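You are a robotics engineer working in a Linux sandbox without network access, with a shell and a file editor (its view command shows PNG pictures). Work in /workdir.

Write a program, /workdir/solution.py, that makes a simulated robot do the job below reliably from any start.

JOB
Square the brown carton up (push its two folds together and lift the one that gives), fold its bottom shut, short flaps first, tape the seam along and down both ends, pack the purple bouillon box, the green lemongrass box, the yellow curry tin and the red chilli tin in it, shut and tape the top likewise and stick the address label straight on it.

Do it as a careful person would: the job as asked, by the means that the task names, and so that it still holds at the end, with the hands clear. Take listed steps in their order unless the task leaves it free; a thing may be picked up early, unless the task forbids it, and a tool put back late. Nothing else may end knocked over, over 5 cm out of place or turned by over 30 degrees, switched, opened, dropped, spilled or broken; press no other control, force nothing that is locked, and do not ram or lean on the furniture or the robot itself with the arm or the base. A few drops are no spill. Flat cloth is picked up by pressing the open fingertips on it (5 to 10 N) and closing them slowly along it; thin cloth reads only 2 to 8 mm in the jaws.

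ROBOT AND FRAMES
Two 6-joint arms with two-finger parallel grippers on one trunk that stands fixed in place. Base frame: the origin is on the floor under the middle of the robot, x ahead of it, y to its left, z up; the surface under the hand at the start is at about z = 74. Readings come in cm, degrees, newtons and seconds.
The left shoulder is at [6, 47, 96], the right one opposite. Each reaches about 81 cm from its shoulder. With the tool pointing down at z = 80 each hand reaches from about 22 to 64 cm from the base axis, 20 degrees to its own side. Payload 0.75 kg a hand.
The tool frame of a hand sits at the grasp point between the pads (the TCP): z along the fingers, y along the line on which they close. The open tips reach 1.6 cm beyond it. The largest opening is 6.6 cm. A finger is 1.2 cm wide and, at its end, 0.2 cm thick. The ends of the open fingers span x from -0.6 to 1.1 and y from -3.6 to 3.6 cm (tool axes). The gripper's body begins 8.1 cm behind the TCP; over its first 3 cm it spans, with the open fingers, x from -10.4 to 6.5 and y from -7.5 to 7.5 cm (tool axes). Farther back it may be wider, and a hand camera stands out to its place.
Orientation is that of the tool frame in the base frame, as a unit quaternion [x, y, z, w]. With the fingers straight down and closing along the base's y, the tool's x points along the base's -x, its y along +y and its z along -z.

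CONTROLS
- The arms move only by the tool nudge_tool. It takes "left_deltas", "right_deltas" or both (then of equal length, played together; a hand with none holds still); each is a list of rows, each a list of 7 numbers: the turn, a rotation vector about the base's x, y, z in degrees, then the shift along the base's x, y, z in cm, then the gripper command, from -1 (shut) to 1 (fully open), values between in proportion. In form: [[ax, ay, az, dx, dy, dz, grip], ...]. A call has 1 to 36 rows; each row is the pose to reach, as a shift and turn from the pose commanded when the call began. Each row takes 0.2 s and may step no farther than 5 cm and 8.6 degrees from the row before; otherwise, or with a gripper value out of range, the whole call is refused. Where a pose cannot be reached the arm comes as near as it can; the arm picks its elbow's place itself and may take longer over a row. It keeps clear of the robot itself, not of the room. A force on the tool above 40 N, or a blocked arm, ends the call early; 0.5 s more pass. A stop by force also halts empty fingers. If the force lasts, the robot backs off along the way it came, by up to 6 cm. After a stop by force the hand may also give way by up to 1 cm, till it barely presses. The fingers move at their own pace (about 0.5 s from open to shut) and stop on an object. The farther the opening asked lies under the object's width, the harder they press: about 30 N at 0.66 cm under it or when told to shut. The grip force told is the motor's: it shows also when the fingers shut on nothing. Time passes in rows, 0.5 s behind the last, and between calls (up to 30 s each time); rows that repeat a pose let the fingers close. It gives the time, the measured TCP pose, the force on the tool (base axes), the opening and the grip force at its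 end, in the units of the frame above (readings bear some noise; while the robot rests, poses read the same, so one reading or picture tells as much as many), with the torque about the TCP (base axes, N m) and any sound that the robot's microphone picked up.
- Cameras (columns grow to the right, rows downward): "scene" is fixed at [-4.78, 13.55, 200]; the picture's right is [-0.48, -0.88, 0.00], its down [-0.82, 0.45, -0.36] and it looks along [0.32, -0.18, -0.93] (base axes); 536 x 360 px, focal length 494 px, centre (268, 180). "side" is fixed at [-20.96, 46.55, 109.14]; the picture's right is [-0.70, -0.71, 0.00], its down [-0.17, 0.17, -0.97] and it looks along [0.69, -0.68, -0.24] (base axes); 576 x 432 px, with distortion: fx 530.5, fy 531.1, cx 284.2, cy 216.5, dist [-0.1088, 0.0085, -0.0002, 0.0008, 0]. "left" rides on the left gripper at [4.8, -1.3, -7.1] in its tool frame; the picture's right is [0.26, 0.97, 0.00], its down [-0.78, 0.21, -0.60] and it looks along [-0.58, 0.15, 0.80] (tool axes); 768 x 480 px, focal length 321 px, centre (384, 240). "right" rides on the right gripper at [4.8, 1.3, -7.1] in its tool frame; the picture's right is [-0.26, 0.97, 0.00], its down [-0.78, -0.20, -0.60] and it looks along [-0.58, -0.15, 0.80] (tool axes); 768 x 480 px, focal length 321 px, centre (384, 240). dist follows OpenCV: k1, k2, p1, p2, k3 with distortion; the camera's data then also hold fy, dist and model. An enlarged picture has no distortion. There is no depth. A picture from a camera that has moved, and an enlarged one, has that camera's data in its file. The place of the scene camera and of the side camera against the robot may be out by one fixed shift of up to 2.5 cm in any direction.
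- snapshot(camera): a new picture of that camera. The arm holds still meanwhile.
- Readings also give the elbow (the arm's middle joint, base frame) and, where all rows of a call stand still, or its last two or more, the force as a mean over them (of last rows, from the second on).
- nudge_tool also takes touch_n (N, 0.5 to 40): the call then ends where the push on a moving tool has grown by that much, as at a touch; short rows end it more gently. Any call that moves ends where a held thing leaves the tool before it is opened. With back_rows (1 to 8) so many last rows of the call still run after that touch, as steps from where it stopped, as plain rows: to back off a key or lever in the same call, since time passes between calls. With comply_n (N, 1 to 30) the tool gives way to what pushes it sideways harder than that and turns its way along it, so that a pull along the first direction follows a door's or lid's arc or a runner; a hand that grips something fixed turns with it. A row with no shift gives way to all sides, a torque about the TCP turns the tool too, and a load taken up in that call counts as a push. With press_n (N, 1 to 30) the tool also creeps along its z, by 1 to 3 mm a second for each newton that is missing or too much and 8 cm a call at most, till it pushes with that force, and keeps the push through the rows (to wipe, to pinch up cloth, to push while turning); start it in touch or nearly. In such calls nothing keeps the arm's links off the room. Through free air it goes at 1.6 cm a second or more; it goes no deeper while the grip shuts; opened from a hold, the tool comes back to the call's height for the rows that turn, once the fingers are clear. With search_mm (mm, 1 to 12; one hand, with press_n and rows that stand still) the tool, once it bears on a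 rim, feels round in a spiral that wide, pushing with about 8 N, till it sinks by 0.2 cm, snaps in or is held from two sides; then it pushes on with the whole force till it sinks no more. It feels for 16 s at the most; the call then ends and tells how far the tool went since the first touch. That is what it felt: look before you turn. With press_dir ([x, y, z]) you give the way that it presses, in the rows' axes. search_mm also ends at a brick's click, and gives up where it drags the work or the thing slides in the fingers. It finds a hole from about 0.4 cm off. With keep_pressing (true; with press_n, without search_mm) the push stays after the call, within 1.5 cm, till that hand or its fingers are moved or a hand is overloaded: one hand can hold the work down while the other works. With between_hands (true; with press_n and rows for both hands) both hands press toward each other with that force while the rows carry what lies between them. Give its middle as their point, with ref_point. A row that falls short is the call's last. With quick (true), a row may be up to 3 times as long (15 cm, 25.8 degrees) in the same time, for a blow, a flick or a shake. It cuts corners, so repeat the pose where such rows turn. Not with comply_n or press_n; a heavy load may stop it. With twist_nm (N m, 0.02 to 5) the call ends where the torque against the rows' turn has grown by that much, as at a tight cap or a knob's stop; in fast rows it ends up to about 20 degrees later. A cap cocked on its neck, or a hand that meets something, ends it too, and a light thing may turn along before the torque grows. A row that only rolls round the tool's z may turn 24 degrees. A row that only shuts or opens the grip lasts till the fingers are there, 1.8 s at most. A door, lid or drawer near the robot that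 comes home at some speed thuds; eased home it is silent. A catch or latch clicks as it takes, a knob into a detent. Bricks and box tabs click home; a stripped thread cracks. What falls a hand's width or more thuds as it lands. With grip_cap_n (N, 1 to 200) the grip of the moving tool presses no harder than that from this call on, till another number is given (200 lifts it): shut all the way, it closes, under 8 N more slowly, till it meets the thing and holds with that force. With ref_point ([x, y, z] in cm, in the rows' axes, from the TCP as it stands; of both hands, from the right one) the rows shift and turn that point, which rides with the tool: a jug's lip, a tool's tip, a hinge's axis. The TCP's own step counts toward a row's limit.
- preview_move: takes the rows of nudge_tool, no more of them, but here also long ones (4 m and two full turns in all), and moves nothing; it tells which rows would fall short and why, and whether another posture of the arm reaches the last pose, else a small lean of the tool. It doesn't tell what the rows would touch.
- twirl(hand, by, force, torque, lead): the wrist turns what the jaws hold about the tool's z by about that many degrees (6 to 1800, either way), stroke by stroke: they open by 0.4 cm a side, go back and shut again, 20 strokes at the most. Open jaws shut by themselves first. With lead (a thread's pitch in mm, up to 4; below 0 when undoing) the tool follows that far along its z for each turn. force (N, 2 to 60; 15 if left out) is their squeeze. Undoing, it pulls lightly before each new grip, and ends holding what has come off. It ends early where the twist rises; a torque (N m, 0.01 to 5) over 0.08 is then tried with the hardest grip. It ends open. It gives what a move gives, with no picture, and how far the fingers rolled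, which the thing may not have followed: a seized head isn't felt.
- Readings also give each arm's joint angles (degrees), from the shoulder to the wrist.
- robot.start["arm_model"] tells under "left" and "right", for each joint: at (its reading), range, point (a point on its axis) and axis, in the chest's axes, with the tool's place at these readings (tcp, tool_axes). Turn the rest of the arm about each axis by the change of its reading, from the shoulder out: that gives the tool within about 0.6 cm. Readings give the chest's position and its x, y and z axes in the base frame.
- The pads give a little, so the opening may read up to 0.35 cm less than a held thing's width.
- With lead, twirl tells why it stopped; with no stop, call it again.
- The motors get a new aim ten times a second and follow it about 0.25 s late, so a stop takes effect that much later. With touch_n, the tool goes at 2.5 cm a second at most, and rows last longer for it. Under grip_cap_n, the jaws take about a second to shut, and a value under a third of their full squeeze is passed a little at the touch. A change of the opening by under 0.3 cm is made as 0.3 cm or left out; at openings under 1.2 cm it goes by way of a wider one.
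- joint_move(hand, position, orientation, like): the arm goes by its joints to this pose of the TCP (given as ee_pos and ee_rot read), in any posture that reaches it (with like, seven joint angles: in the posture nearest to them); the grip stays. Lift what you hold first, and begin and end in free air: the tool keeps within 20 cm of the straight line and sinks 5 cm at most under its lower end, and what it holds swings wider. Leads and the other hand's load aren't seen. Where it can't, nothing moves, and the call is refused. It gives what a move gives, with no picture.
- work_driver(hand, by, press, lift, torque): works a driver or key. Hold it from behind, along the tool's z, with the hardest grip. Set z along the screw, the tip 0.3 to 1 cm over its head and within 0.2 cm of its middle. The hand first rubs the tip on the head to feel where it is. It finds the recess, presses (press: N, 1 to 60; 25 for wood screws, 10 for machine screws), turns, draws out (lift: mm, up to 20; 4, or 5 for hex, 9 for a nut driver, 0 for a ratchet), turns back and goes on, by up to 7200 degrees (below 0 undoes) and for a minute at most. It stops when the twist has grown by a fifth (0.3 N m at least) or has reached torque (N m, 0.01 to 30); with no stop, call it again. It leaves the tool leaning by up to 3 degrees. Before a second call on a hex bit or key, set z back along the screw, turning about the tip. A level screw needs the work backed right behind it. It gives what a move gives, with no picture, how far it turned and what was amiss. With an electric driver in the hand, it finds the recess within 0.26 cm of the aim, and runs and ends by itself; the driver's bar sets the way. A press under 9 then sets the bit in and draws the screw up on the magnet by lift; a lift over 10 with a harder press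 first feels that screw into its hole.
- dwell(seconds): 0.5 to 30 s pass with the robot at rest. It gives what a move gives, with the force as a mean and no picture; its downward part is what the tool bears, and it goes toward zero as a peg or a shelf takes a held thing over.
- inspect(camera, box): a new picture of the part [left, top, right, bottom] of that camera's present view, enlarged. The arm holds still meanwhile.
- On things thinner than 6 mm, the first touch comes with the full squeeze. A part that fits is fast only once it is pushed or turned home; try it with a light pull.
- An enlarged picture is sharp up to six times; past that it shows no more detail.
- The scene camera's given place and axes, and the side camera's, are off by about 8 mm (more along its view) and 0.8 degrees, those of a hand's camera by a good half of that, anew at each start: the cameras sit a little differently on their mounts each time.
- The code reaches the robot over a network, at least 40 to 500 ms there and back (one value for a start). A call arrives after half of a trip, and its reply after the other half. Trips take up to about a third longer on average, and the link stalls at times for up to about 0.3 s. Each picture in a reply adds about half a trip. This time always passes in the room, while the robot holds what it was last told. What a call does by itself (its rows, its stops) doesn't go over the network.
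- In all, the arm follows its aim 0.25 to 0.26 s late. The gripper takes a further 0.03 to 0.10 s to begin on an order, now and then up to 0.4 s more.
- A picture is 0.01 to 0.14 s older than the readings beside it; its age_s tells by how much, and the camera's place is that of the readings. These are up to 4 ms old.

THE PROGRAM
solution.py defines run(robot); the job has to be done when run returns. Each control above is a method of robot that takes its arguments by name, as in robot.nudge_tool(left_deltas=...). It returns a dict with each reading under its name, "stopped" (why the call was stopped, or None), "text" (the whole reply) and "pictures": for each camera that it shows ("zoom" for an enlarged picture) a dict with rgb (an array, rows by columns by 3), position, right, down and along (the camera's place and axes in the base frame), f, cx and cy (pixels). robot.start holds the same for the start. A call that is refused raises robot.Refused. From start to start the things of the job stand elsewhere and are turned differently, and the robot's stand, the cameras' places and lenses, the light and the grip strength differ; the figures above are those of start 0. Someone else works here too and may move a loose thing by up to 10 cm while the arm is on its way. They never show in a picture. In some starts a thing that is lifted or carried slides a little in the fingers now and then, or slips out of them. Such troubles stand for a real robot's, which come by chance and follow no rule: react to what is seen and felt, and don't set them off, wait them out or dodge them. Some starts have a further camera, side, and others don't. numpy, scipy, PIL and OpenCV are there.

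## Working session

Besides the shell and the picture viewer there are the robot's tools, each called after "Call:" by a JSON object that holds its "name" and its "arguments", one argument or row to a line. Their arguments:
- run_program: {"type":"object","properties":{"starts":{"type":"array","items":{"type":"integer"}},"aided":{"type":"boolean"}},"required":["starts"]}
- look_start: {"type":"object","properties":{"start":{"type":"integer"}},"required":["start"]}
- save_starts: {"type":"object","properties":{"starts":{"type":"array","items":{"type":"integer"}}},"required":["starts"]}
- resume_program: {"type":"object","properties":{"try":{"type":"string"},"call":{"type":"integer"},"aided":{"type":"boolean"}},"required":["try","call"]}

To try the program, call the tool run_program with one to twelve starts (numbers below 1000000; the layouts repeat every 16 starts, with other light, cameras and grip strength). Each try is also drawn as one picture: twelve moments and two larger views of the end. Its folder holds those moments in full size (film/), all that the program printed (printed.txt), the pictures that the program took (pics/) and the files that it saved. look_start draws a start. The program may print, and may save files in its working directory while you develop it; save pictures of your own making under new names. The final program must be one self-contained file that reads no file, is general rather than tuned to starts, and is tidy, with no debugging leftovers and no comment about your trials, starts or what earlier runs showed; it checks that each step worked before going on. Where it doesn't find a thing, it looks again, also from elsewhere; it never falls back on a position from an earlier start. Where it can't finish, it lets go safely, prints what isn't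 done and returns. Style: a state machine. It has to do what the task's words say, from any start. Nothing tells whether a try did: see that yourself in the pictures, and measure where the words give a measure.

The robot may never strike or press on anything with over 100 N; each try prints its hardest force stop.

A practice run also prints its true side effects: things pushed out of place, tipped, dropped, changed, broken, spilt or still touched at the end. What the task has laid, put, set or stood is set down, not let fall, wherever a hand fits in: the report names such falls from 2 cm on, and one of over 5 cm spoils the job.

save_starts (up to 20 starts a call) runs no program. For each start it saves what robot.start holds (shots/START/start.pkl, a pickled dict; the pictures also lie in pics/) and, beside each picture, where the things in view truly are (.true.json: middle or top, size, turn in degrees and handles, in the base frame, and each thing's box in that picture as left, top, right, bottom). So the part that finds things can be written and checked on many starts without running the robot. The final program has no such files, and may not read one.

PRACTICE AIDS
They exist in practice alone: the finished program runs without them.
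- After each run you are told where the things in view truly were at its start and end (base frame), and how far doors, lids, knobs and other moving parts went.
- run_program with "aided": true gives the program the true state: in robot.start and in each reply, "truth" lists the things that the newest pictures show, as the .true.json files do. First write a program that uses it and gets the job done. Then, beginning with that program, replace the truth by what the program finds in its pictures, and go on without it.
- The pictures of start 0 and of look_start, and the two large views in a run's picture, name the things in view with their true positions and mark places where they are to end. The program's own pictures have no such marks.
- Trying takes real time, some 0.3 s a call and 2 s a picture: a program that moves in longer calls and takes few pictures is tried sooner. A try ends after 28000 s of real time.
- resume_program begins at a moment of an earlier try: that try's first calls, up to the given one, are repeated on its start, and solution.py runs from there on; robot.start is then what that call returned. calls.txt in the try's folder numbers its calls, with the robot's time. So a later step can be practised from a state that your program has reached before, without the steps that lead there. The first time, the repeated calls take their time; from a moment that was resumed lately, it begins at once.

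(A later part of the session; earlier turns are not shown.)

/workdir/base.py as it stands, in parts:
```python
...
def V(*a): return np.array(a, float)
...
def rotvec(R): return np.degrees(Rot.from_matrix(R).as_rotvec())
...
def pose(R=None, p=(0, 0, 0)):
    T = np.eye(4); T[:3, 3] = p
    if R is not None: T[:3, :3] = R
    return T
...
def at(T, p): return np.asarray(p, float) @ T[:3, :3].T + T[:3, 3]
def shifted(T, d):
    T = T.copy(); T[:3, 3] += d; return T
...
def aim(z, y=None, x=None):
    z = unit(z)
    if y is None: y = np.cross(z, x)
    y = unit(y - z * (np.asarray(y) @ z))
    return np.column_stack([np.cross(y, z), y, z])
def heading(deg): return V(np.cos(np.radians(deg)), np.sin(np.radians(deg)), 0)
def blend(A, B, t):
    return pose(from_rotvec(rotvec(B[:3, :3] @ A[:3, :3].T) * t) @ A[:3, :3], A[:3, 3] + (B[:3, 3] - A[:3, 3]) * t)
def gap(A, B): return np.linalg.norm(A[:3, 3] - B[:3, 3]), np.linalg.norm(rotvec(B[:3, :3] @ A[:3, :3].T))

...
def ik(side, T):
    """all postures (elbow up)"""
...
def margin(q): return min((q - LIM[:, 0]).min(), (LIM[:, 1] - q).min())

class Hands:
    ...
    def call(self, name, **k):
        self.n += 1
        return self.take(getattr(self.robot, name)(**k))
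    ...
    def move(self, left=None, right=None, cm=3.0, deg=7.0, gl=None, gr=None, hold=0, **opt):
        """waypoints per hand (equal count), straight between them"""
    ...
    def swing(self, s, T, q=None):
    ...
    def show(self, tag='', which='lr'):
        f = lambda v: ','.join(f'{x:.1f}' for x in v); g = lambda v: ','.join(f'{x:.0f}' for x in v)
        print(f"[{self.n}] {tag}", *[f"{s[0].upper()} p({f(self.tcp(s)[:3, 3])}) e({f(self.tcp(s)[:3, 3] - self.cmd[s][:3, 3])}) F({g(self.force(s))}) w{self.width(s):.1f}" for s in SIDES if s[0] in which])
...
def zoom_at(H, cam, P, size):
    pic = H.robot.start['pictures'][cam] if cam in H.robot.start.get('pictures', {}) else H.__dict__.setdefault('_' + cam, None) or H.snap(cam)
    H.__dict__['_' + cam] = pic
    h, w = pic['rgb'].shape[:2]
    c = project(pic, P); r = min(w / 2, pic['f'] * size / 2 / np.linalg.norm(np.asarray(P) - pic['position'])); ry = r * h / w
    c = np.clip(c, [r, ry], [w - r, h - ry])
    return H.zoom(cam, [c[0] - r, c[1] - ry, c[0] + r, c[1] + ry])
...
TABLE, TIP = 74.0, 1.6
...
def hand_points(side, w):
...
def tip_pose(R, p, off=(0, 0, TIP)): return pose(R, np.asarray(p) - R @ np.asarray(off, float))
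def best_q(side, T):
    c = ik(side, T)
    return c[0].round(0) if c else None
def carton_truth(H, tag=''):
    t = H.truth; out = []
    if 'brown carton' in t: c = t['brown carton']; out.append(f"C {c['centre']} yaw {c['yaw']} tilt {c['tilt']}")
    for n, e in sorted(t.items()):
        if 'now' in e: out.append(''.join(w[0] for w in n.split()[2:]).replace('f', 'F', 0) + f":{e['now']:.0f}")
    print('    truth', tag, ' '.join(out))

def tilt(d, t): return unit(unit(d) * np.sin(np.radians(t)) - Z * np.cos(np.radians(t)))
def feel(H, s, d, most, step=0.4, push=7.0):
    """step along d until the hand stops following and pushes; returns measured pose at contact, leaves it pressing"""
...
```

Call:
{"name": "run_program", "arguments": {
  "starts": [3],
  "aided": true
}}

```text
start 3: the program crashed; ended at 42 s after 26 calls; force stops 1, the hardest at 40 N; side effects: kit carton back is still touched; picture: runs/012_start3/film.png
truly, at the start (base frame, cm): brown carton middle [37.2, -6.6, 74.2], turned -88.0 degrees; purple bouillon box middle [46.4, 21.8, 75.6], turned 165.0 degrees; brown carton inside top [32.7, -6.7, 81.8], turned -88.0 degrees; green lemongrass box middle [31.7, 21.8, 75.7], turned -159.0 degrees; yellow curry tin middle [35.4, 10.9, 75.9], turned 41.0 degrees; red chilli tin middle [56.0, -1.8, 75.8], turned 156.0 degrees; address label middle [58.0, 18.8, 81.5], turned -80.0 degrees; black pepper shaker middle [33.4, 41.5, 76.8], turned -90.0 degrees; label feeder middle [60.5, 19.2, 77.7], turned -80.0 degrees; brown carton left bottom flap middle [28.6, -3.3, 74.8], turned to 0.0 degrees (shut 90.0, open 0.0); brown carton front bottom flap middle [28.3, -6.8, 74.2], turned to 0.0 degrees (shut 90.0, open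 0.0); blue toothpick holder middle [26.2, 38.5, 76.9], turned -90.0 degrees; brown carton back bottom flap middle [28.8, -21.8, 75.1], turned to 0.0 degrees (shut 90.0, open 0.0); brown carton left wall middle [37.1, -3.0, 74.8], turned to 2.0 degrees (shut 90.0, open 0.0); brown carton back wall middle [37.7, -21.5, 75.1], turned to 178.0 degrees (shut 90.0, open 0.0); white salt shaker middle [33.4, 49.0, 76.8], turned -90.0 degrees
truly, at the end (base frame, cm): brown carton middle [40.6, 8.6, 74.2], turned -93.0 degrees; purple bouillon box middle [46.4, 22.5, 75.6], turned 174.0 degrees; brown carton inside top [36.1, 8.9, 81.8], turned -93.0 degrees; green lemongrass box middle [31.1, 24.7, 75.7], turned -148.0 degrees; yellow curry tin middle [36.5, 22.5, 75.9], turned 45.0 degrees; red chilli tin middle [56.0, -1.8, 75.8], turned 156.0 degrees; address label middle [58.0, 18.8, 81.5], turned -80.0 degrees; brown carton back wall middle [39.9, -6.3, 75.1], turned to 178.0 degrees (shut 90.0, open 0.0); brown carton back bottom flap middle [31.0, -5.9, 75.1], turned to 0.0 degrees (shut 90.0, open 0.0); brown carton left wall middle [40.8, 12.2, 74.8], turned to 2.0 degrees (shut 90.0, open 0.0); brown carton right wall middle [39.7, -9.9, 74.4], turned to 2.0 degrees (shut 90.0, open 0.0); brown carton front top flap middle [49.5, 8.2, 74.2], turned to 0.0 degrees (shut 90.0, open 0.0); brown carton left top flap middle [49.2, 11.8, 74.8], turned to -0.0 degrees (shut 90.0, open 0.0); brown carton front bottom flap middle [31.7, 9.1, 74.2], turned to 0.0 degrees (shut 90.0, open 0.0); brown carton back top flap middle [48.8, -6.7, 75.1], turned to 0.0 degrees (shut 90.0, open 0.0); brown carton left bottom flap middle [32.3, 12.6, 74.8], turned to 0.0 degrees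 (shut 90.0, open 0.0)
truly, parts that move: brown carton left bottom flap turns from 90 (shut) to 0 (open) degrees: 0 at the start, 0 to 0 on the way, 0 at the end; brown carton front bottom flap turns from 90 (shut) to 0 (open) degrees: 0 at the start, 0 to 0 on the way, 0 at the end; brown carton back bottom flap turns from 90 (shut) to 0 (open) degrees: 0 at the start, 0 to 0 on the way, 0 at the end; brown carton left wall turns from 90 (shut) to 0 (open) degrees: 2 at the start, 2 to 2 on the way, 2 at the end; brown carton back wall turns from 90 (shut) to 0 (open) degrees: 178 at the start, 178 to 178 on the way, 178 at the end; brown carton right wall turns from 90 (shut) to 0 (open) degrees: 2 at the start, 2 to 2 on the way, 2 at the end; brown carton left top flap turns from 90 (shut) to 0 (open) degrees: 0 at the start, 0 to 0 on the way, -0 at the end; brown carton back top flap turns from 90 (shut) to 0 (open) degrees: 0 at the start, 0 to 0 on the way, 0 at the end
[7] touch L p(36.8,5.9,76.5) e(0.0,-0.3,1.2) F(-2,1,11) w0.0 R p(38.0,-33.8,75.6) e(-0.2,0.0,1.3) F(-8,-5,30) w0.0
[8]  L p(36.5,4.9,76.3) e(-0.3,0.5,0.1) F(-4,4,3) w0.0 R p(37.5,-32.7,75.7) e(-0.5,-0.3,-0.1) F(2,-0,-5) w0.0
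[9] 20 L p(37.8,-2.5,76.0) e(0.9,-7.0,-0.2) F(-5,9,4) w0.0 R p(37.5,-25.5,76.2) e(-0.4,6.9,0.4) F(-5,-7,3) w0.0
    truth  C [37.4, 1.0, 74.3] yaw -89.0 tilt 1 bbf:0 btf:0 bw:178 fbf:0 ftf:0 lbf:0 ltf:0 lw:2 rw:2
[10] 30 L p(38.1,-10.4,75.7) e(1.3,-14.9,-0.5) F(-7,16,4) w0.0 R p(37.6,-17.8,76.0) e(-0.3,14.6,0.2) F(-6,-11,-0) w0.0
    truth  C [38.8, 8.8, 74.6] yaw -92.0 tilt 2 bbf:0 btf:0 bw:178 fbf:0 ftf:0 lbf:0 ltf:-0 lw:2 rw:2
[11] lift L p(40.9,-10.7,75.7) e(4.1,-15.2,-0.5) F(-1,16,0) w0.0 R p(39.5,-18.6,76.1) e(1.5,13.8,-1.7) F(3,-18,-7) w0.0
    truth  C [39.6, 8.3, 74.6] yaw -88.0 tilt 2 bbf:0 btf:0 bw:178 fbf:-0 ftf:0 lbf:0 ltf:-0 lw:2 rw:2
    truth  C [40.3, 8.4, 74.2] yaw -92.0 tilt 0 bbf:0 btf:0 bw:178 fbf:0 ftf:0 lbf:0 ltf:-0 lw:2 rw:2
  ! 15 stopped in row 10 (right hand): the force on the tool passed its limit at 40 N (the readings are from after the stop); the commanded pose is now the measured one []
[26] touch L p(41.3,3.0,75.9) e(0.2,-0.2,1.6) F(-3,3,2) w0.0 R p(38.4,-0.9,77.0) e(0.1,0.1,1.2) F(-2,-4,10) w0.0
Traceback (most recent call last):
  File "solution.py", line 12, in run
    H.move(left=shifted(TL,u*1.5-Z*0.3),right=shifted(TR,-u*1.5+Z*hr),cm=0.5,hold=1); H.show()
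                ~~~~~~~^^^^^^^^^^^^^^^^
  File "/workdir/base.py", line 19, in shifted
    T = T.copy(); T[:3, 3] += d; return T
        ^^^^^^
AttributeError: 'NoneType' object has no attribute 'copy'
```

```bash
cd /workdir; cat > solution.py <<'E'
import sys; sys.path.insert(0,'/workdir')
from base import *
def run(robot):
    H=Hands(robot)
    H.move(gl=1,gr=-1,hold=2)
    c=H.truth['brown carton']; u=heading(c['yaw']); v=np.cross(Z,u); o=V(*c['centre'][:2],TABLE)
    RL=aim(tilt(u,20),x=-u); RR=aim(tilt(v,30),x=-u)
    Lp=o-8.5*u; Rp=o+15*u-14.2*v
    print(best_q('left',tip_pose(RL,Lp)),best_q('right',tip_pose(RR,Rp)))
    H.move(left=[tip_pose(RL,Lp+Z*8),tip_pose(RL,Lp+Z*1.5)],right=[tip_pose(RR,Rp+Z*8),tip_pose(RR,Rp+Z*0.5)],hold=2)
    TL=feel(H,'left',-Z,3); TR=feel(H,'right',-Z,3); H.show('touch')
    H.move(right=[shifted(TR,-Z*0.1),shifted(TR,v*2.6-Z*0.1)],cm=0.5,hold=1); H.show(); carton_truth(H)
    for dv,dz in ((2.8,1.5),(3.5,3),(5,4),(7,4),(9,4),(10,4)):
        H.move(right=shifted(TR,v*dv+Z*dz),cm=0.5,hold=1); H.show((dv,dz),'r'); carton_truth(H)
    zoom_at(H,'side',o+8*u+Z*5,60)
    H.move(right=shifted(TR,v*0+Z*5),cm=1.5,hold=1); H.show(); carton_truth(H)
    H.call('dwell',seconds=10); carton_truth(H)
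E
```

```text
(no output)
```

Call:
{"name": "run_program", "arguments": {
  "starts": [0],
  "aided": true
}}

```text
start 0: the program crashed; ended at 19 s after 18 calls; force stops 0; side effects: none; picture: runs/013_start0/film.png
truly, at the start (base frame, cm): brown carton middle [40.5, -16.9, 74.2], turned -94.0 degrees; purple bouillon box middle [26.2, 4.3, 75.6], turned 63.0 degrees; brown carton inside top [36.1, -16.6, 81.8], turned -94.0 degrees; green lemongrass box middle [30.8, 15.3, 75.7], turned -166.0 degrees; yellow curry tin middle [44.7, 1.9, 75.9], turned -104.0 degrees; red chilli tin middle [35.7, 1.9, 75.8], turned -130.0 degrees; address label middle [54.2, 8.5, 81.5], turned -88.0 degrees; brown carton left wall middle [40.8, -13.4, 74.8], turned to 2.0 degrees (shut 90.0, open 0.0); brown carton left bottom flap middle [32.4, -12.8, 74.8], turned to 0.0 degrees (shut 90.0, open 0.0); brown carton front bottom flap middle [31.7, -16.2, 74.2], turned to 0.0 degrees (shut 90.0, open 0.0); brown carton back wall middle [39.4, -31.9, 75.1], turned to 178.0 degrees (shut 90.0, open 0.0); brown carton back bottom flap middle [30.5, -31.2, 75.1], turned to 0.0 degrees (shut 90.0, open 0.0); brown carton left top flap middle [49.3, -14.1, 74.8], turned to 0.0 degrees (shut 90.0, open 0.0); brown carton front top flap middle [49.4, -17.6, 74.2], turned to 0.0 degrees (shut 90.0, open 0.0); brown carton back top flap middle [48.2, -32.6, 75.1], turned to 0.0 degrees (shut 90.0, open 0.0); label feeder middle [56.8, 8.5, 77.7], turned -88.0 degrees
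truly, at the end (base frame, cm): brown carton middle [40.5, -16.9, 74.2], turned -94.0 degrees; purple bouillon box middle [26.2, 4.3, 75.6], turned 63.0 degrees; brown carton inside top [36.1, -16.6, 81.8], turned -94.0 degrees; green lemongrass box middle [30.8, 15.3, 75.7], turned -166.0 degrees; yellow curry tin middle [44.7, 1.9, 75.9], turned -104.0 degrees; red chilli tin middle [35.7, 1.9, 75.8], turned -130.0 degrees; address label middle [54.2, 8.5, 81.5], turned -88.0 degrees; brown carton left wall middle [40.8, -13.4, 74.8], turned to 2.0 degrees (shut 90.0, open 0.0); brown carton back bottom flap middle [30.5, -31.2, 75.1], turned to 0.0 degrees (shut 90.0, open 0.0); brown carton left bottom flap middle [32.4, -12.8, 74.8], turned to 0.0 degrees (shut 90.0, open 0.0); brown carton left top flap middle [49.3, -14.1, 74.8], turned to 0.0 degrees (shut 90.0, open 0.0); brown carton front bottom flap middle [31.7, -16.2, 74.2], turned to 0.0 degrees (shut 90.0, open 0.0); brown carton front top flap middle [49.4, -17.6, 74.2], turned to 0.0 degrees (shut 90.0, open 0.0); brown carton back wall middle [39.4, -31.9, 75.1], turned to 178.0 degrees (shut 90.0, open 0.0); label feeder middle [56.8, 8.5, 77.7], turned -88.0 degrees; brown carton back top flap middle [48.2, -32.6, 75.1], turned to 0.0 degrees (shut 90.0, open 0.0)
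truly, parts that move: brown carton left wall turns from 90 (shut) to 0 (open) degrees: 2 at the start, 2 to 2 on the way, 2 at the end; brown carton left bottom flap turns from 90 (shut) to 0 (open) degrees: 0 at the start, 0 to 0 on the way, 0 at the end; brown carton front bottom flap turns from 90 (shut) to 0 (open) degrees: 0 at the start, 0 to 0 on the way, 0 at the end; brown carton back wall turns from 90 (shut) to 0 (open) degrees: 178 at the start, 178 to 178 on the way, 178 at the end; brown carton back bottom flap turns from 90 (shut) to 0 (open) degrees: 0 at the start, 0 to 0 on the way, 0 at the end; brown carton left top flap turns from 90 (shut) to 0 (open) degrees: 0 at the start, 0 to 0 on the way, 0 at the end; brown carton front top flap turns from 90 (shut) to 0 (open) degrees: 0 at the start, 0 to 0 on the way, 0 at the end; brown carton back top flap turns from 90 (shut) to 0 (open) degrees: 0 at the start, 0 to 0 on the way, 0 at the end
[ 53.  71.  30.  14.  64. -45.] [  63.   19.  154. -101.   28. -104.]
  ! 2 None ['right hand out of reach, approached as far as the arm can: row 13 (row 13: joint 6 at its end (1 is at the shoulder); short by 1.3 cm and 6.0 degrees)']
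  ! 12 None ['right hand out of reach, approached as far as the arm can: row 1 (row 1: joint 6 at its end (1 is at the shoulder); short by 0.5 cm and 0.0 degrees)']
  ! 14 None ['right hand out of reach, approached as far as the arm can: row 1 (row 1: joint 6 at its end (1 is at the shoulder); short by 0.5 cm and 0.0 degrees)']
  ! 16 None ['right hand out of reach, approached as far as the arm can: row 1 (row 1: joint 6 at its end (1 is at the shoulder); short by 0.5 cm and 0.0 degrees)']
  ! 18 None ['right hand out of reach, approached as far as the arm can: row 1 (row 1: joint 6 at its end (1 is at the shoulder); short by 0.5 cm and 0.0 degrees)']
[18] touch L p(40.5,-6.5,81.9) e(0.1,-0.1,0.3) F(-2,3,1) w6.6 R p(26.4,-29.6,84.8) e(0.0,0.0,0.0) F(-0,0,2) w0.0
Traceback (most recent call last):
  File "solution.py", line 12, in run
    H.move(right=[shifted(TR,-Z*0.1),shifted(TR,v*2.6-Z*0.1)],cm=0.5,hold=1); H.show(); carton_truth(H)
                  ~~~~~~~^^^^^^^^^^^
  File "/workdir/base.py", line 19, in shifted
    T = T.copy(); T[:3, 3] += d; return T
        ^^^^^^
AttributeError: 'NoneType' object has no attribute 'copy'
```

```bash
cd /workdir; cat >> base.py <<'E'
def follow(side, poses, q=None):
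    """joint paths through the poses: list of (worst margin, [q...])"""
    sols = [ik(side, T) for T in poses]
    if not all(sols): return []
    out = []
    for first in (sols[0] if q is None else [min(sols[0], key=lambda a: np.abs((a - q + 180) % 360 - 180).sum())]):
        qs = [first if q is None else q + (first - q + 180) % 360 - 180]
        for c in sols[1:]:
            d = min([(a - qs[-1] + 180) % 360 - 180 for a in c], key=lambda d: np.abs(d).sum())
            qs.append(qs[-1] + d)
        out.append((min(margin(a) for a in qs), qs))
    return sorted(out, key=lambda o: -o[0])
def dense(poses, cm=2.0, deg=6.0):
    out = [poses[0]]
    for B in poses[1:]:
        A = out[-1]; n = max(1, int(np.ceil(max(np.array(gap(A, B)) / (cm, deg)) - 1e-6)))
        out += [blend(A, B, (k + 1) / n) for k in range(n)]
    return out
def check(side, poses, tag=''):
    r = follow(side, dense(poses))
    print('  check', side, tag, [(round(m), qs[0].round(0).tolist(), qs[-1].round(0).tolist()) for m, qs in r[:1]])
    return r[0][1][0] if r else None
E
cat > solution.py <<'E'
import sys; sys.path.insert(0,'/workdir')
from base import *
def run(robot):
    H=Hands(robot)
    H.move(gl=1,gr=-1,hold=2)
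    c=H.truth['brown carton']; u=heading(c['yaw']); v=np.cross(Z,u); o=V(*c['centre'][:2],TABLE)
    RL=aim(tilt(u,25),x=-u); RR=aim(tilt(v,30),x=u)
    Lp=o-8.5*u; Rp=o+14*u-14.2*v
    check('left',[tip_pose(RL,Lp+Z*8),tip_pose(RL,Lp-Z)])
    q=check('right',[tip_pose(RR,Rp+Z*8),tip_pose(RR,Rp-Z),tip_pose(RR,Rp+10*v+4*Z)])
    H.swing('right',tip_pose(RR,Rp+Z*12),q)
    H.move(left=[tip_pose(RL,Lp+Z*8),tip_pose(RL,Lp+Z*1.5)],right=[tip_pose(RR,Rp+Z*8),tip_pose(RR,Rp+Z*0.5)],hold=2)
    TL=feel(H,'left',-Z,3); TR=feel(H,'right',-Z,3); H.show('touch')
    H.move(right=[shifted(TR,-Z*0.1),shifted(TR,v*2.6-Z*0.1)],cm=0.5,hold=1); H.show(); carton_truth(H)
    for dv,dz in ((2.8,1.5),(3.5,3),(5,4),(7,4),(9,4),(10,4)):
        H.move(right=shifted(TR,v*dv+Z*dz),cm=0.5,hold=1); H.show((dv,dz),'r'); carton_truth(H)
    zoom_at(H,'side',o+8*u+Z*5,60)
    H.move(right=shifted(TR,v*0+Z*5),cm=1.5,hold=1); H.show(); carton_truth(H)
    H.call('dwell',seconds=10); carton_truth(H)
E
```

```text
(no output)
```

Call:
{"name": "run_program", "arguments": {
  "starts": [3],
  "aided": true
}}

```text
start 3: the program crashed; ended at 24 s after 19 calls; force stops 0; side effects: kit carton left is still touched; picture: runs/014_start3/film.png
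truly, at the start (base frame, cm): brown carton middle [37.2, -6.6, 74.2], turned -88.0 degrees; purple bouillon box middle [46.4, 21.8, 75.6], turned 165.0 degrees; brown carton inside top [32.7, -6.7, 81.8], turned -88.0 degrees; green lemongrass box middle [31.7, 21.8, 75.7], turned -159.0 degrees; yellow curry tin middle [35.4, 10.9, 75.9], turned 41.0 degrees; red chilli tin middle [56.0, -1.8, 75.8], turned 156.0 degrees; address label middle [58.0, 18.8, 81.5], turned -80.0 degrees; black pepper shaker middle [33.4, 41.5, 76.8], turned -90.0 degrees; label feeder middle [60.5, 19.2, 77.7], turned -80.0 degrees; brown carton left bottom flap middle [28.6, -3.3, 74.8], turned to 0.0 degrees (shut 90.0, open 0.0); brown carton front bottom flap middle [28.3, -6.8, 74.2], turned to 0.0 degrees (shut 90.0, open 0.0); blue toothpick holder middle [26.2, 38.5, 76.9], turned -90.0 degrees; brown carton back bottom flap middle [28.8, -21.8, 75.1], turned to 0.0 degrees (shut 90.0, open 0.0); brown carton left wall middle [37.1, -3.0, 74.8], turned to 2.0 degrees (shut 90.0, open 0.0); brown carton back wall middle [37.7, -21.5, 75.1], turned to 178.0 degrees (shut 90.0, open 0.0); white salt shaker middle [33.4, 49.0, 76.8], turned -90.0 degrees
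truly, at the end (base frame, cm): brown carton middle [37.2, -6.6, 74.2], turned -88.0 degrees; purple bouillon box middle [46.4, 21.8, 75.6], turned 165.0 degrees; brown carton inside top [32.8, -6.7, 81.8], turned -88.0 degrees; green lemongrass box middle [31.7, 21.8, 75.7], turned -159.0 degrees; yellow curry tin middle [35.4, 10.9, 75.9], turned 41.0 degrees; red chilli tin middle [56.0, -1.8, 75.8], turned 156.0 degrees; address label middle [58.0, 18.8, 81.5], turned -80.0 degrees; brown carton left wall middle [37.1, -3.1, 74.8], turned to 2.0 degrees (shut 90.0, open 0.0); brown carton back bottom flap middle [28.8, -21.8, 75.1], turned to 0.0 degrees (shut 90.0, open 0.0); brown carton right bottom flap middle [29.3, -25.3, 74.4], turned to -0.0 degrees (shut 90.0, open 0.0); brown carton left top flap middle [45.6, -2.8, 74.8], turned to 0.0 degrees (shut 90.0, open 0.0); brown carton left bottom flap middle [28.6, -3.3, 74.8], turned to 0.0 degrees (shut 90.0, open 0.0); brown carton front top flap middle [46.1, -6.3, 74.2], turned to 0.0 degrees (shut 90.0, open 0.0); brown carton front bottom flap middle [28.3, -6.9, 74.2], turned to -0.0 degrees (shut 90.0, open 0.0); brown carton back wall middle [37.7, -21.6, 75.1], turned to 178.0 degrees (shut 90.0, open 0.0); brown carton right wall middle [37.8, -25.1, 74.4], turned to 2.0 degrees (shut 90.0, open 0.0)
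truly, parts that move: brown carton left bottom flap turns from 90 (shut) to 0 (open) degrees: 0 at the start, 0 to 0 on the way, 0 at the end; brown carton front bottom flap turns from 90 (shut) to 0 (open) degrees: 0 at the start, 0 to 0 on the way, -0 at the end; brown carton back bottom flap turns from 90 (shut) to 0 (open) degrees: 0 at the start, 0 to 0 on the way, 0 at the end; brown carton left wall turns from 90 (shut) to 0 (open) degrees: 2 at the start, 2 to 2 on the way, 2 at the end; brown carton back wall turns from 90 (shut) to 0 (open) degrees: 178 at the start, 178 to 178 on the way, 178 at the end; brown carton right wall turns from 90 (shut) to 0 (open) degrees: 2 at the start, 2 to 2 on the way, 2 at the end; brown carton back top flap turns from 90 (shut) to 0 (open) degrees: 0 at the start, 0 to 0 on the way, 0 at the end; brown carton front top flap turns from 90 (shut) to 0 (open) degrees: 0 at the start, 0 to 0 on the way, 0 at the end
  check left  [(25, [50.0, 34.0, 88.0, 24.0, 40.0, -54.0], [50.0, 45.0, 89.0, 31.0, 30.0, -63.0])]
  check right  [(38, [75.0, 6.0, 139.0, -51.0, 38.0, 26.0], [57.0, 19.0, 130.0, -64.0, 27.0, 23.0])]
  ! 3 None ["right hand out of reach, approached as far as the arm can: row 15 (row 15: the arm would meet the robot's body; short by 2.7 cm and 0.0 degrees)"]
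  ! 12 None ["right hand out of reach, approached as far as the arm can: row 1 (row 1: the arm would meet the robot's body; short by 0.4 cm and 0.0 degrees)"]
  ! 13 None ["right hand out of reach, approached as far as the arm can: row 1 (row 1: the arm would meet the robot's body; short by 0.4 cm and 0.0 degrees)"]
  ! 14 None ["right hand out of reach, approached as far as the arm can: row 1 (row 1: the arm would meet the robot's body; short by 0.4 cm and 0.0 degrees)"]
  ! 15 None ["right hand out of reach, approached as far as the arm can: row 1 (row 1: the arm would meet the robot's body; short by 0.4 cm and 0.0 degrees)"]
  ! 16 None ["right hand out of reach, approached as far as the arm can: row 1 (row 1: the arm would meet the robot's body; short by 0.4 cm and 0.0 degrees)"]
  ! 17 None ["right hand out of reach, approached as far as the arm can: row 1 (row 1: the arm would meet the robot's body; short by 0.4 cm and 0.0 degrees)"]
  ! 18 None ["right hand out of reach, approached as far as the arm can: row 1 (row 1: the arm would meet the robot's body; short by 0.4 cm and 0.0 degrees)"]
  ! 19 None ["right hand out of reach, approached as far as the arm can: row 1 (row 1: the arm would meet the robot's body; short by 0.4 cm and 0.0 degrees)"]
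[19] touch L p(36.7,2.8,76.2) e(0.0,-0.0,0.1) F(-2,2,4) w6.6 R p(22.7,-21.3,80.9) e(0.0,0.0,0.0) F(0,0,3) w0.0
Traceback (most recent call last):
  File "solution.py", line 14, in run
    H.move(right=[shifted(TR,-Z*0.1),shifted(TR,v*2.6-Z*0.1)],cm=0.5,hold=1); H.show(); carton_truth(H)
                  ~~~~~~~^^^^^^^^^^^
  File "/workdir/base.py", line 19, in shifted
    T = T.copy(); T[:3, 3] += d; return T
        ^^^^^^
AttributeError: 'NoneType' object has no attribute 'copy'
```

```bash
cd /workdir; cat > solution.py <<'E'
import sys,re; sys.path.insert(0,'/workdir')
from base import *
def run(robot):
    H=Hands(robot)
    H.move(gl=-1,gr=-1,hold=2)
    H.move(left=pose(aim(-Z,Y),V(25,40,110)))
    s='right'
    def probe(A,B,tag):
        P=[A]+[blend(A,B,(k+1)/35) for k in range(35)]
        C=H.cmd[s]
        r=robot.preview_move(right_deltas=[[*map(float,rotvec(T[:3,:3]@C[:3,:3].T)),*map(float,T[:3,3]-C[:3,3]),-1] for T in P])
        m=re.search(r'\(row (\d+): ([^;]*);',r['text'])
        if m:
            T=P[int(m.group(1))-1]; pts=at(T,hand_points(s,0))
            print(tag,T[:3,3].round(1),m.group(2),'| hand min x',pts[:,0].min().round(1),'min z',pts[:,2].min().round(1))
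        else: print(tag,r['text'][:80])
    R=aim(-Z,X)
    for y in (-10,-30):
      for z in (76,80,84,88,92):
        probe(pose(R,V(33,y,z)),pose(R,V(5,y,z)),'in')
    for x,y in ((8,-10),(14,-10),(0,-5),(-5,0)):
        probe(pose(R,V(x,y,100)),pose(R,V(x,y,76)),'down')
    R=aim(X,Y)
    for z in (84,88,92,98):
        probe(pose(R,V(55,-15,z)),pose(R,V(20,-15,z)),'horiz')
    zoom_at(H,'scene',V(10,-20,80),120)
E
```

```text
(no output)
```

Call:
{"name": "run_program", "arguments": {
  "starts": [3]
}}

```text
start 3: the program ran to its end; ended at 8 s after 21 calls; force stops 0; side effects: none; picture: runs/015_start3/film.png
truly, at the start (base frame, cm): brown carton middle [37.2, -6.6, 74.2], turned -88.0 degrees; purple bouillon box middle [46.4, 21.8, 75.6], turned 165.0 degrees; brown carton inside top [32.7, -6.7, 81.8], turned -88.0 degrees; green lemongrass box middle [31.7, 21.8, 75.7], turned -159.0 degrees; yellow curry tin middle [35.4, 10.9, 75.9], turned 41.0 degrees; red chilli tin middle [56.0, -1.8, 75.8], turned 156.0 degrees; address label middle [58.0, 18.8, 81.5], turned -80.0 degrees; black pepper shaker middle [33.4, 41.5, 76.8], turned -90.0 degrees; label feeder middle [60.5, 19.2, 77.7], turned -80.0 degrees; brown carton left bottom flap middle [28.6, -3.3, 74.8], turned to 0.0 degrees (shut 90.0, open 0.0); brown carton front bottom flap middle [28.3, -6.8, 74.2], turned to 0.0 degrees (shut 90.0, open 0.0); blue toothpick holder middle [26.2, 38.5, 76.9], turned -90.0 degrees; brown carton back bottom flap middle [28.8, -21.8, 75.1], turned to 0.0 degrees (shut 90.0, open 0.0); brown carton left wall middle [37.1, -3.0, 74.8], turned to 2.0 degrees (shut 90.0, open 0.0); brown carton back wall middle [37.7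, -21.5, 75.1], turned to 178.0 degrees (shut 90.0, open 0.0); white salt shaker middle [33.4, 49.0, 76.8], turned -90.0 degrees
truly, at the end (base frame, cm): brown carton middle [37.2, -6.6, 74.2], turned -88.0 degrees; purple bouillon box middle [46.4, 21.8, 75.6], turned 165.0 degrees; brown carton inside top [32.7, -6.7, 81.8], turned -88.0 degrees; green lemongrass box middle [31.7, 21.8, 75.7], turned -159.0 degrees; yellow curry tin middle [35.4, 10.9, 75.9], turned 41.0 degrees; red chilli tin middle [56.0, -1.8, 75.8], turned 156.0 degrees; address label middle [58.0, 18.8, 81.5], turned -80.0 degrees; brown carton left bottom flap middle [28.6, -3.3, 74.8], turned to 0.0 degrees (shut 90.0, open 0.0); brown carton front bottom flap middle [28.3, -6.8, 74.2], turned to 0.0 degrees (shut 90.0, open 0.0); brown carton back bottom flap middle [28.8, -21.8, 75.1], turned to 0.0 degrees (shut 90.0, open 0.0); brown carton left wall middle [37.1, -3.0, 74.8], turned to 2.0 degrees (shut 90.0, open 0.0); blue toothpick holder middle [26.2, 38.5, 76.9], turned -90.0 degrees; brown carton back wall middle [37.7, -21.5, 75.1], turned to 178.0 degrees (shut 90.0, open 0.0); black pepper shaker middle [33.4, 41.5, 76.8], turned -90.0 degrees; small sherry glass middle [26.2, 45.5, 76.8], turned -90.0 degrees; white salt shaker middle [33.4, 49.0, 76.8], turned -90.0 degrees
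truly, parts that move: brown carton left bottom flap turns from 90 (shut) to 0 (open) degrees: 0 at the start, 0 to 0 on the way, 0 at the end; brown carton front bottom flap turns from 90 (shut) to 0 (open) degrees: 0 at the start, 0 to 0 on the way, 0 at the end; brown carton back bottom flap turns from 90 (shut) to 0 (open) degrees: 0 at the start, 0 to 0 on the way, 0 at the end; brown carton left wall turns from 90 (shut) to 0 (open) degrees: 2 at the start, 2 to 2 on the way, 2 at the end; brown carton back wall turns from 90 (shut) to 0 (open) degrees: 178 at the start, 178 to 178 on the way, 178 at the end
in [ 19.4 -10.   76. ] the arm would meet the robot's body | hand min x 11.9 min z 74.4
in [ 19.4 -10.   80. ] the arm would meet the robot's body | hand min x 11.9 min z 78.4
in [ 17. -10.  84.] the arm would meet the robot's body | hand min x 9.5 min z 82.4
in [  8.2 -10.   88. ] joint 6 at its end (1 is at the shoulder) | hand min x 0.7 min z 86.4
in [  8.2 -10.   92. ] joint 6 at its end (1 is at the shoulder) | hand min x 0.7 min z 90.4
in [ 19.4 -30.   76. ] the arm would meet the robot's body | hand min x 11.9 min z 74.4
in [ 19.4 -30.   80. ] the arm would meet the robot's body | hand min x 11.9 min z 78.4
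in [ 17. -30.  84.] the arm would meet the robot's body | hand min x 9.5 min z 82.4
in [  6.6 -30.   88. ] joint 6 at its end (1 is at the shoulder) | hand min x -0.9 min z 86.4
in [  6.6 -30.   92. ] joint 6 at its end (1 is at the shoulder) | hand min x -0.9 min z 90.4
down [  8. -10. 100.] joint 6 at its end (1 is at the shoulder) | hand min x 0.5 min z 98.4
down [ 14.  -10.   84.2] the arm would meet the robot's body | hand min x 6.5 min z 82.6
down [  0.  -5. 100.] joint 6 at its end (1 is at the shoulder) | hand min x -7.5 min z 98.4
down [ -5.   0. 100.] joint 6 at its end (1 is at the shoulder) | hand min x -12.5 min z 98.4
horiz [ 39. -15.  84.] the arm would meet the robot's body | hand min x 17.0 min z 77.5
horiz [ 26. -15.  88.] the arm would meet the robot's body | hand min x 4.0 min z 81.5
horiz every row is in reach
horiz every row is in reach
```

Call:
{"name": "run_program", "arguments": {
  "starts": [8],
  "aided": true
}}

```text
start 8: the program ran to its end; ended at 7 s after 21 calls; force stops 0; side effects: none; picture: runs/016_start8/film.png
truly, at the start (base frame, cm): brown carton middle [43.1, -2.4, 74.2], turned -76.0 degrees; purple bouillon box middle [36.5, 14.4, 75.6], turned 177.0 degrees; brown carton inside top [38.8, -3.4, 81.8], turned -76.0 degrees; green lemongrass box middle [39.8, 23.9, 75.7], turned 159.0 degrees; yellow curry tin middle [52.4, 16.5, 75.9], turned -108.0 degrees; red chilli tin middle [52.5, 27.1, 75.8], turned 156.0 degrees; address label middle [62.8, 21.5, 81.5], turned -105.0 degrees; brown carton left bottom flap middle [34.1, -1.0, 74.8], turned to 0.0 degrees (shut 90.0, open 0.0); brown carton front bottom flap middle [34.5, -4.5, 74.2], turned to 0.0 degrees (shut 90.0, open 0.0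); brown carton left wall middle [42.3, 1.0, 74.8], turned to 2.0 degrees (shut 90.0, open 0.0); brown carton back bottom flap middle [38.0, -19.0, 75.1], turned to 0.0 degrees (shut 90.0, open 0.0); brown carton back wall middle [46.6, -17.0, 75.1], turned to 178.0 degrees (shut 90.0, open 0.0); brown carton right bottom flap middle [39.2, -22.4, 74.4], turned to -0.0 degrees (shut 90.0, open 0.0); brown carton left top flap middle [50.6, 3.0, 74.8], turned to 0.0 degrees (shut 90.0, open 0.0); brown carton front top flap middle [51.8, -0.3, 74.2], turned to 0.0 degrees (shut 90.0, open 0.0); brown carton right wall middle [47.5, -20.4, 74.4], turned to 2.0 degrees (shut 90.0, open 0.0)
truly, at the end (base frame, cm): brown carton middle [43.1, -2.4, 74.2], turned -76.0 degrees; purple bouillon box middle [36.5, 14.4, 75.6], turned 177.0 degrees; brown carton inside top [38.8, -3.4, 81.8], turned -76.0 degrees; green lemongrass box middle [39.8, 23.9, 75.7], turned 159.0 degrees; yellow curry tin middle [52.4, 16.5, 75.9], turned -108.0 degrees; red chilli tin middle [52.5, 27.1, 75.8], turned 156.0 degrees; address label middle [62.8, 21.5, 81.5], turned -105.0 degrees; brown carton left bottom flap middle [34.1, -1.0, 74.8], turned to 0.0 degrees (shut 90.0, open 0.0); brown carton front bottom flap middle [34.5, -4.5, 74.2], turned to 0.0 degrees (shut 90.0, open 0.0); brown carton left wall middle [42.3, 1.0, 74.8], turned to 2.0 degrees (shut 90.0, open 0.0); brown carton back bottom flap middle [38.0, -19.0, 75.1], turned to 0.0 degrees (shut 90.0, open 0.0); brown carton back wall middle [46.6, -17.0, 75.1], turned to 178.0 degrees (shut 90.0, open 0.0); brown carton right bottom flap middle [39.2, -22.4, 74.4], turned to -0.0 degrees (shut 90.0, open 0.0); brown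 carton left top flap middle [50.6, 3.0, 74.8], turned to 0.0 degrees (shut 90.0, open 0.0); brown carton front top flap middle [51.8, -0.3, 74.2], turned to 0.0 degrees (shut 90.0, open 0.0); brown carton right wall middle [47.5, -20.4, 74.4], turned to 2.0 degrees (shut 90.0, open 0.0)
truly, parts that move: brown carton left bottom flap turns from 90 (shut) to 0 (open) degrees: 0 at the start, 0 to 0 on the way, 0 at the end; brown carton front bottom flap turns from 90 (shut) to 0 (open) degrees: 0 at the start, 0 to 0 on the way, 0 at the end; brown carton left wall turns from 90 (shut) to 0 (open) degrees: 2 at the start, 2 to 2 on the way, 2 at the end; brown carton back bottom flap turns from 90 (shut) to 0 (open) degrees: 0 at the start, 0 to 0 on the way, 0 at the end; brown carton back wall turns from 90 (shut) to 0 (open) degrees: 178 at the start, 178 to 178 on the way, 178 at the end; brown carton right bottom flap turns from 90 (shut) to 0 (open) degrees: -0 at the start, -0 to -0 on the way, -0 at the end; brown carton left top flap turns from 90 (shut) to 0 (open) degrees: 0 at the start, 0 to 0 on the way, 0 at the end; brown carton front top flap turns from 90 (shut) to 0 (open) degrees: 0 at the start, 0 to 0 on the way, 0 at the end
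in [ 19.4 -10.   76. ] the arm would meet the robot's body | hand min x 11.9 min z 74.4
in [ 19.4 -10.   80. ] the arm would meet the robot's body | hand min x 11.9 min z 78.4
in [ 17. -10.  84.] the arm would meet the robot's body | hand min x 9.5 min z 82.4
in [  8.2 -10.   88. ] joint 6 at its end (1 is at the shoulder) | hand min x 0.7 min z 86.4
in [  8.2 -10.   92. ] joint 6 at its end (1 is at the shoulder) | hand min x 0.7 min z 90.4
in [ 19.4 -30.   76. ] the arm would meet the robot's body | hand min x 11.9 min z 74.4
in [ 19.4 -30.   80. ] the arm would meet the robot's body | hand min x 11.9 min z 78.4
in [ 17. -30.  84.] the arm would meet the robot's body | hand min x 9.5 min z 82.4
in [  6.6 -30.   88. ] joint 6 at its end (1 is at the shoulder) | hand min x -0.9 min z 86.4
in [  6.6 -30.   92. ] joint 6 at its end (1 is at the shoulder) | hand min x -0.9 min z 90.4
down [  8. -10. 100.] joint 6 at its end (1 is at the shoulder) | hand min x 0.5 min z 98.4
down [ 14.  -10.   83.5] the arm would meet the robot's body | hand min x 6.5 min z 81.9
down [  0.  -5. 100.] joint 6 at its end (1 is at the shoulder) | hand min x -7.5 min z 98.4
down [ -5.   0. 100.] joint 6 at its end (1 is at the shoulder) | hand min x -12.5 min z 98.4
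horiz [ 39. -15.  84.] the arm would meet the robot's body | hand min x 17.0 min z 77.5
horiz [ 26. -15.  88.] the arm would meet the robot's body | hand min x 4.0 min z 81.5
horiz every row is in reach
horiz every row is in reach
```

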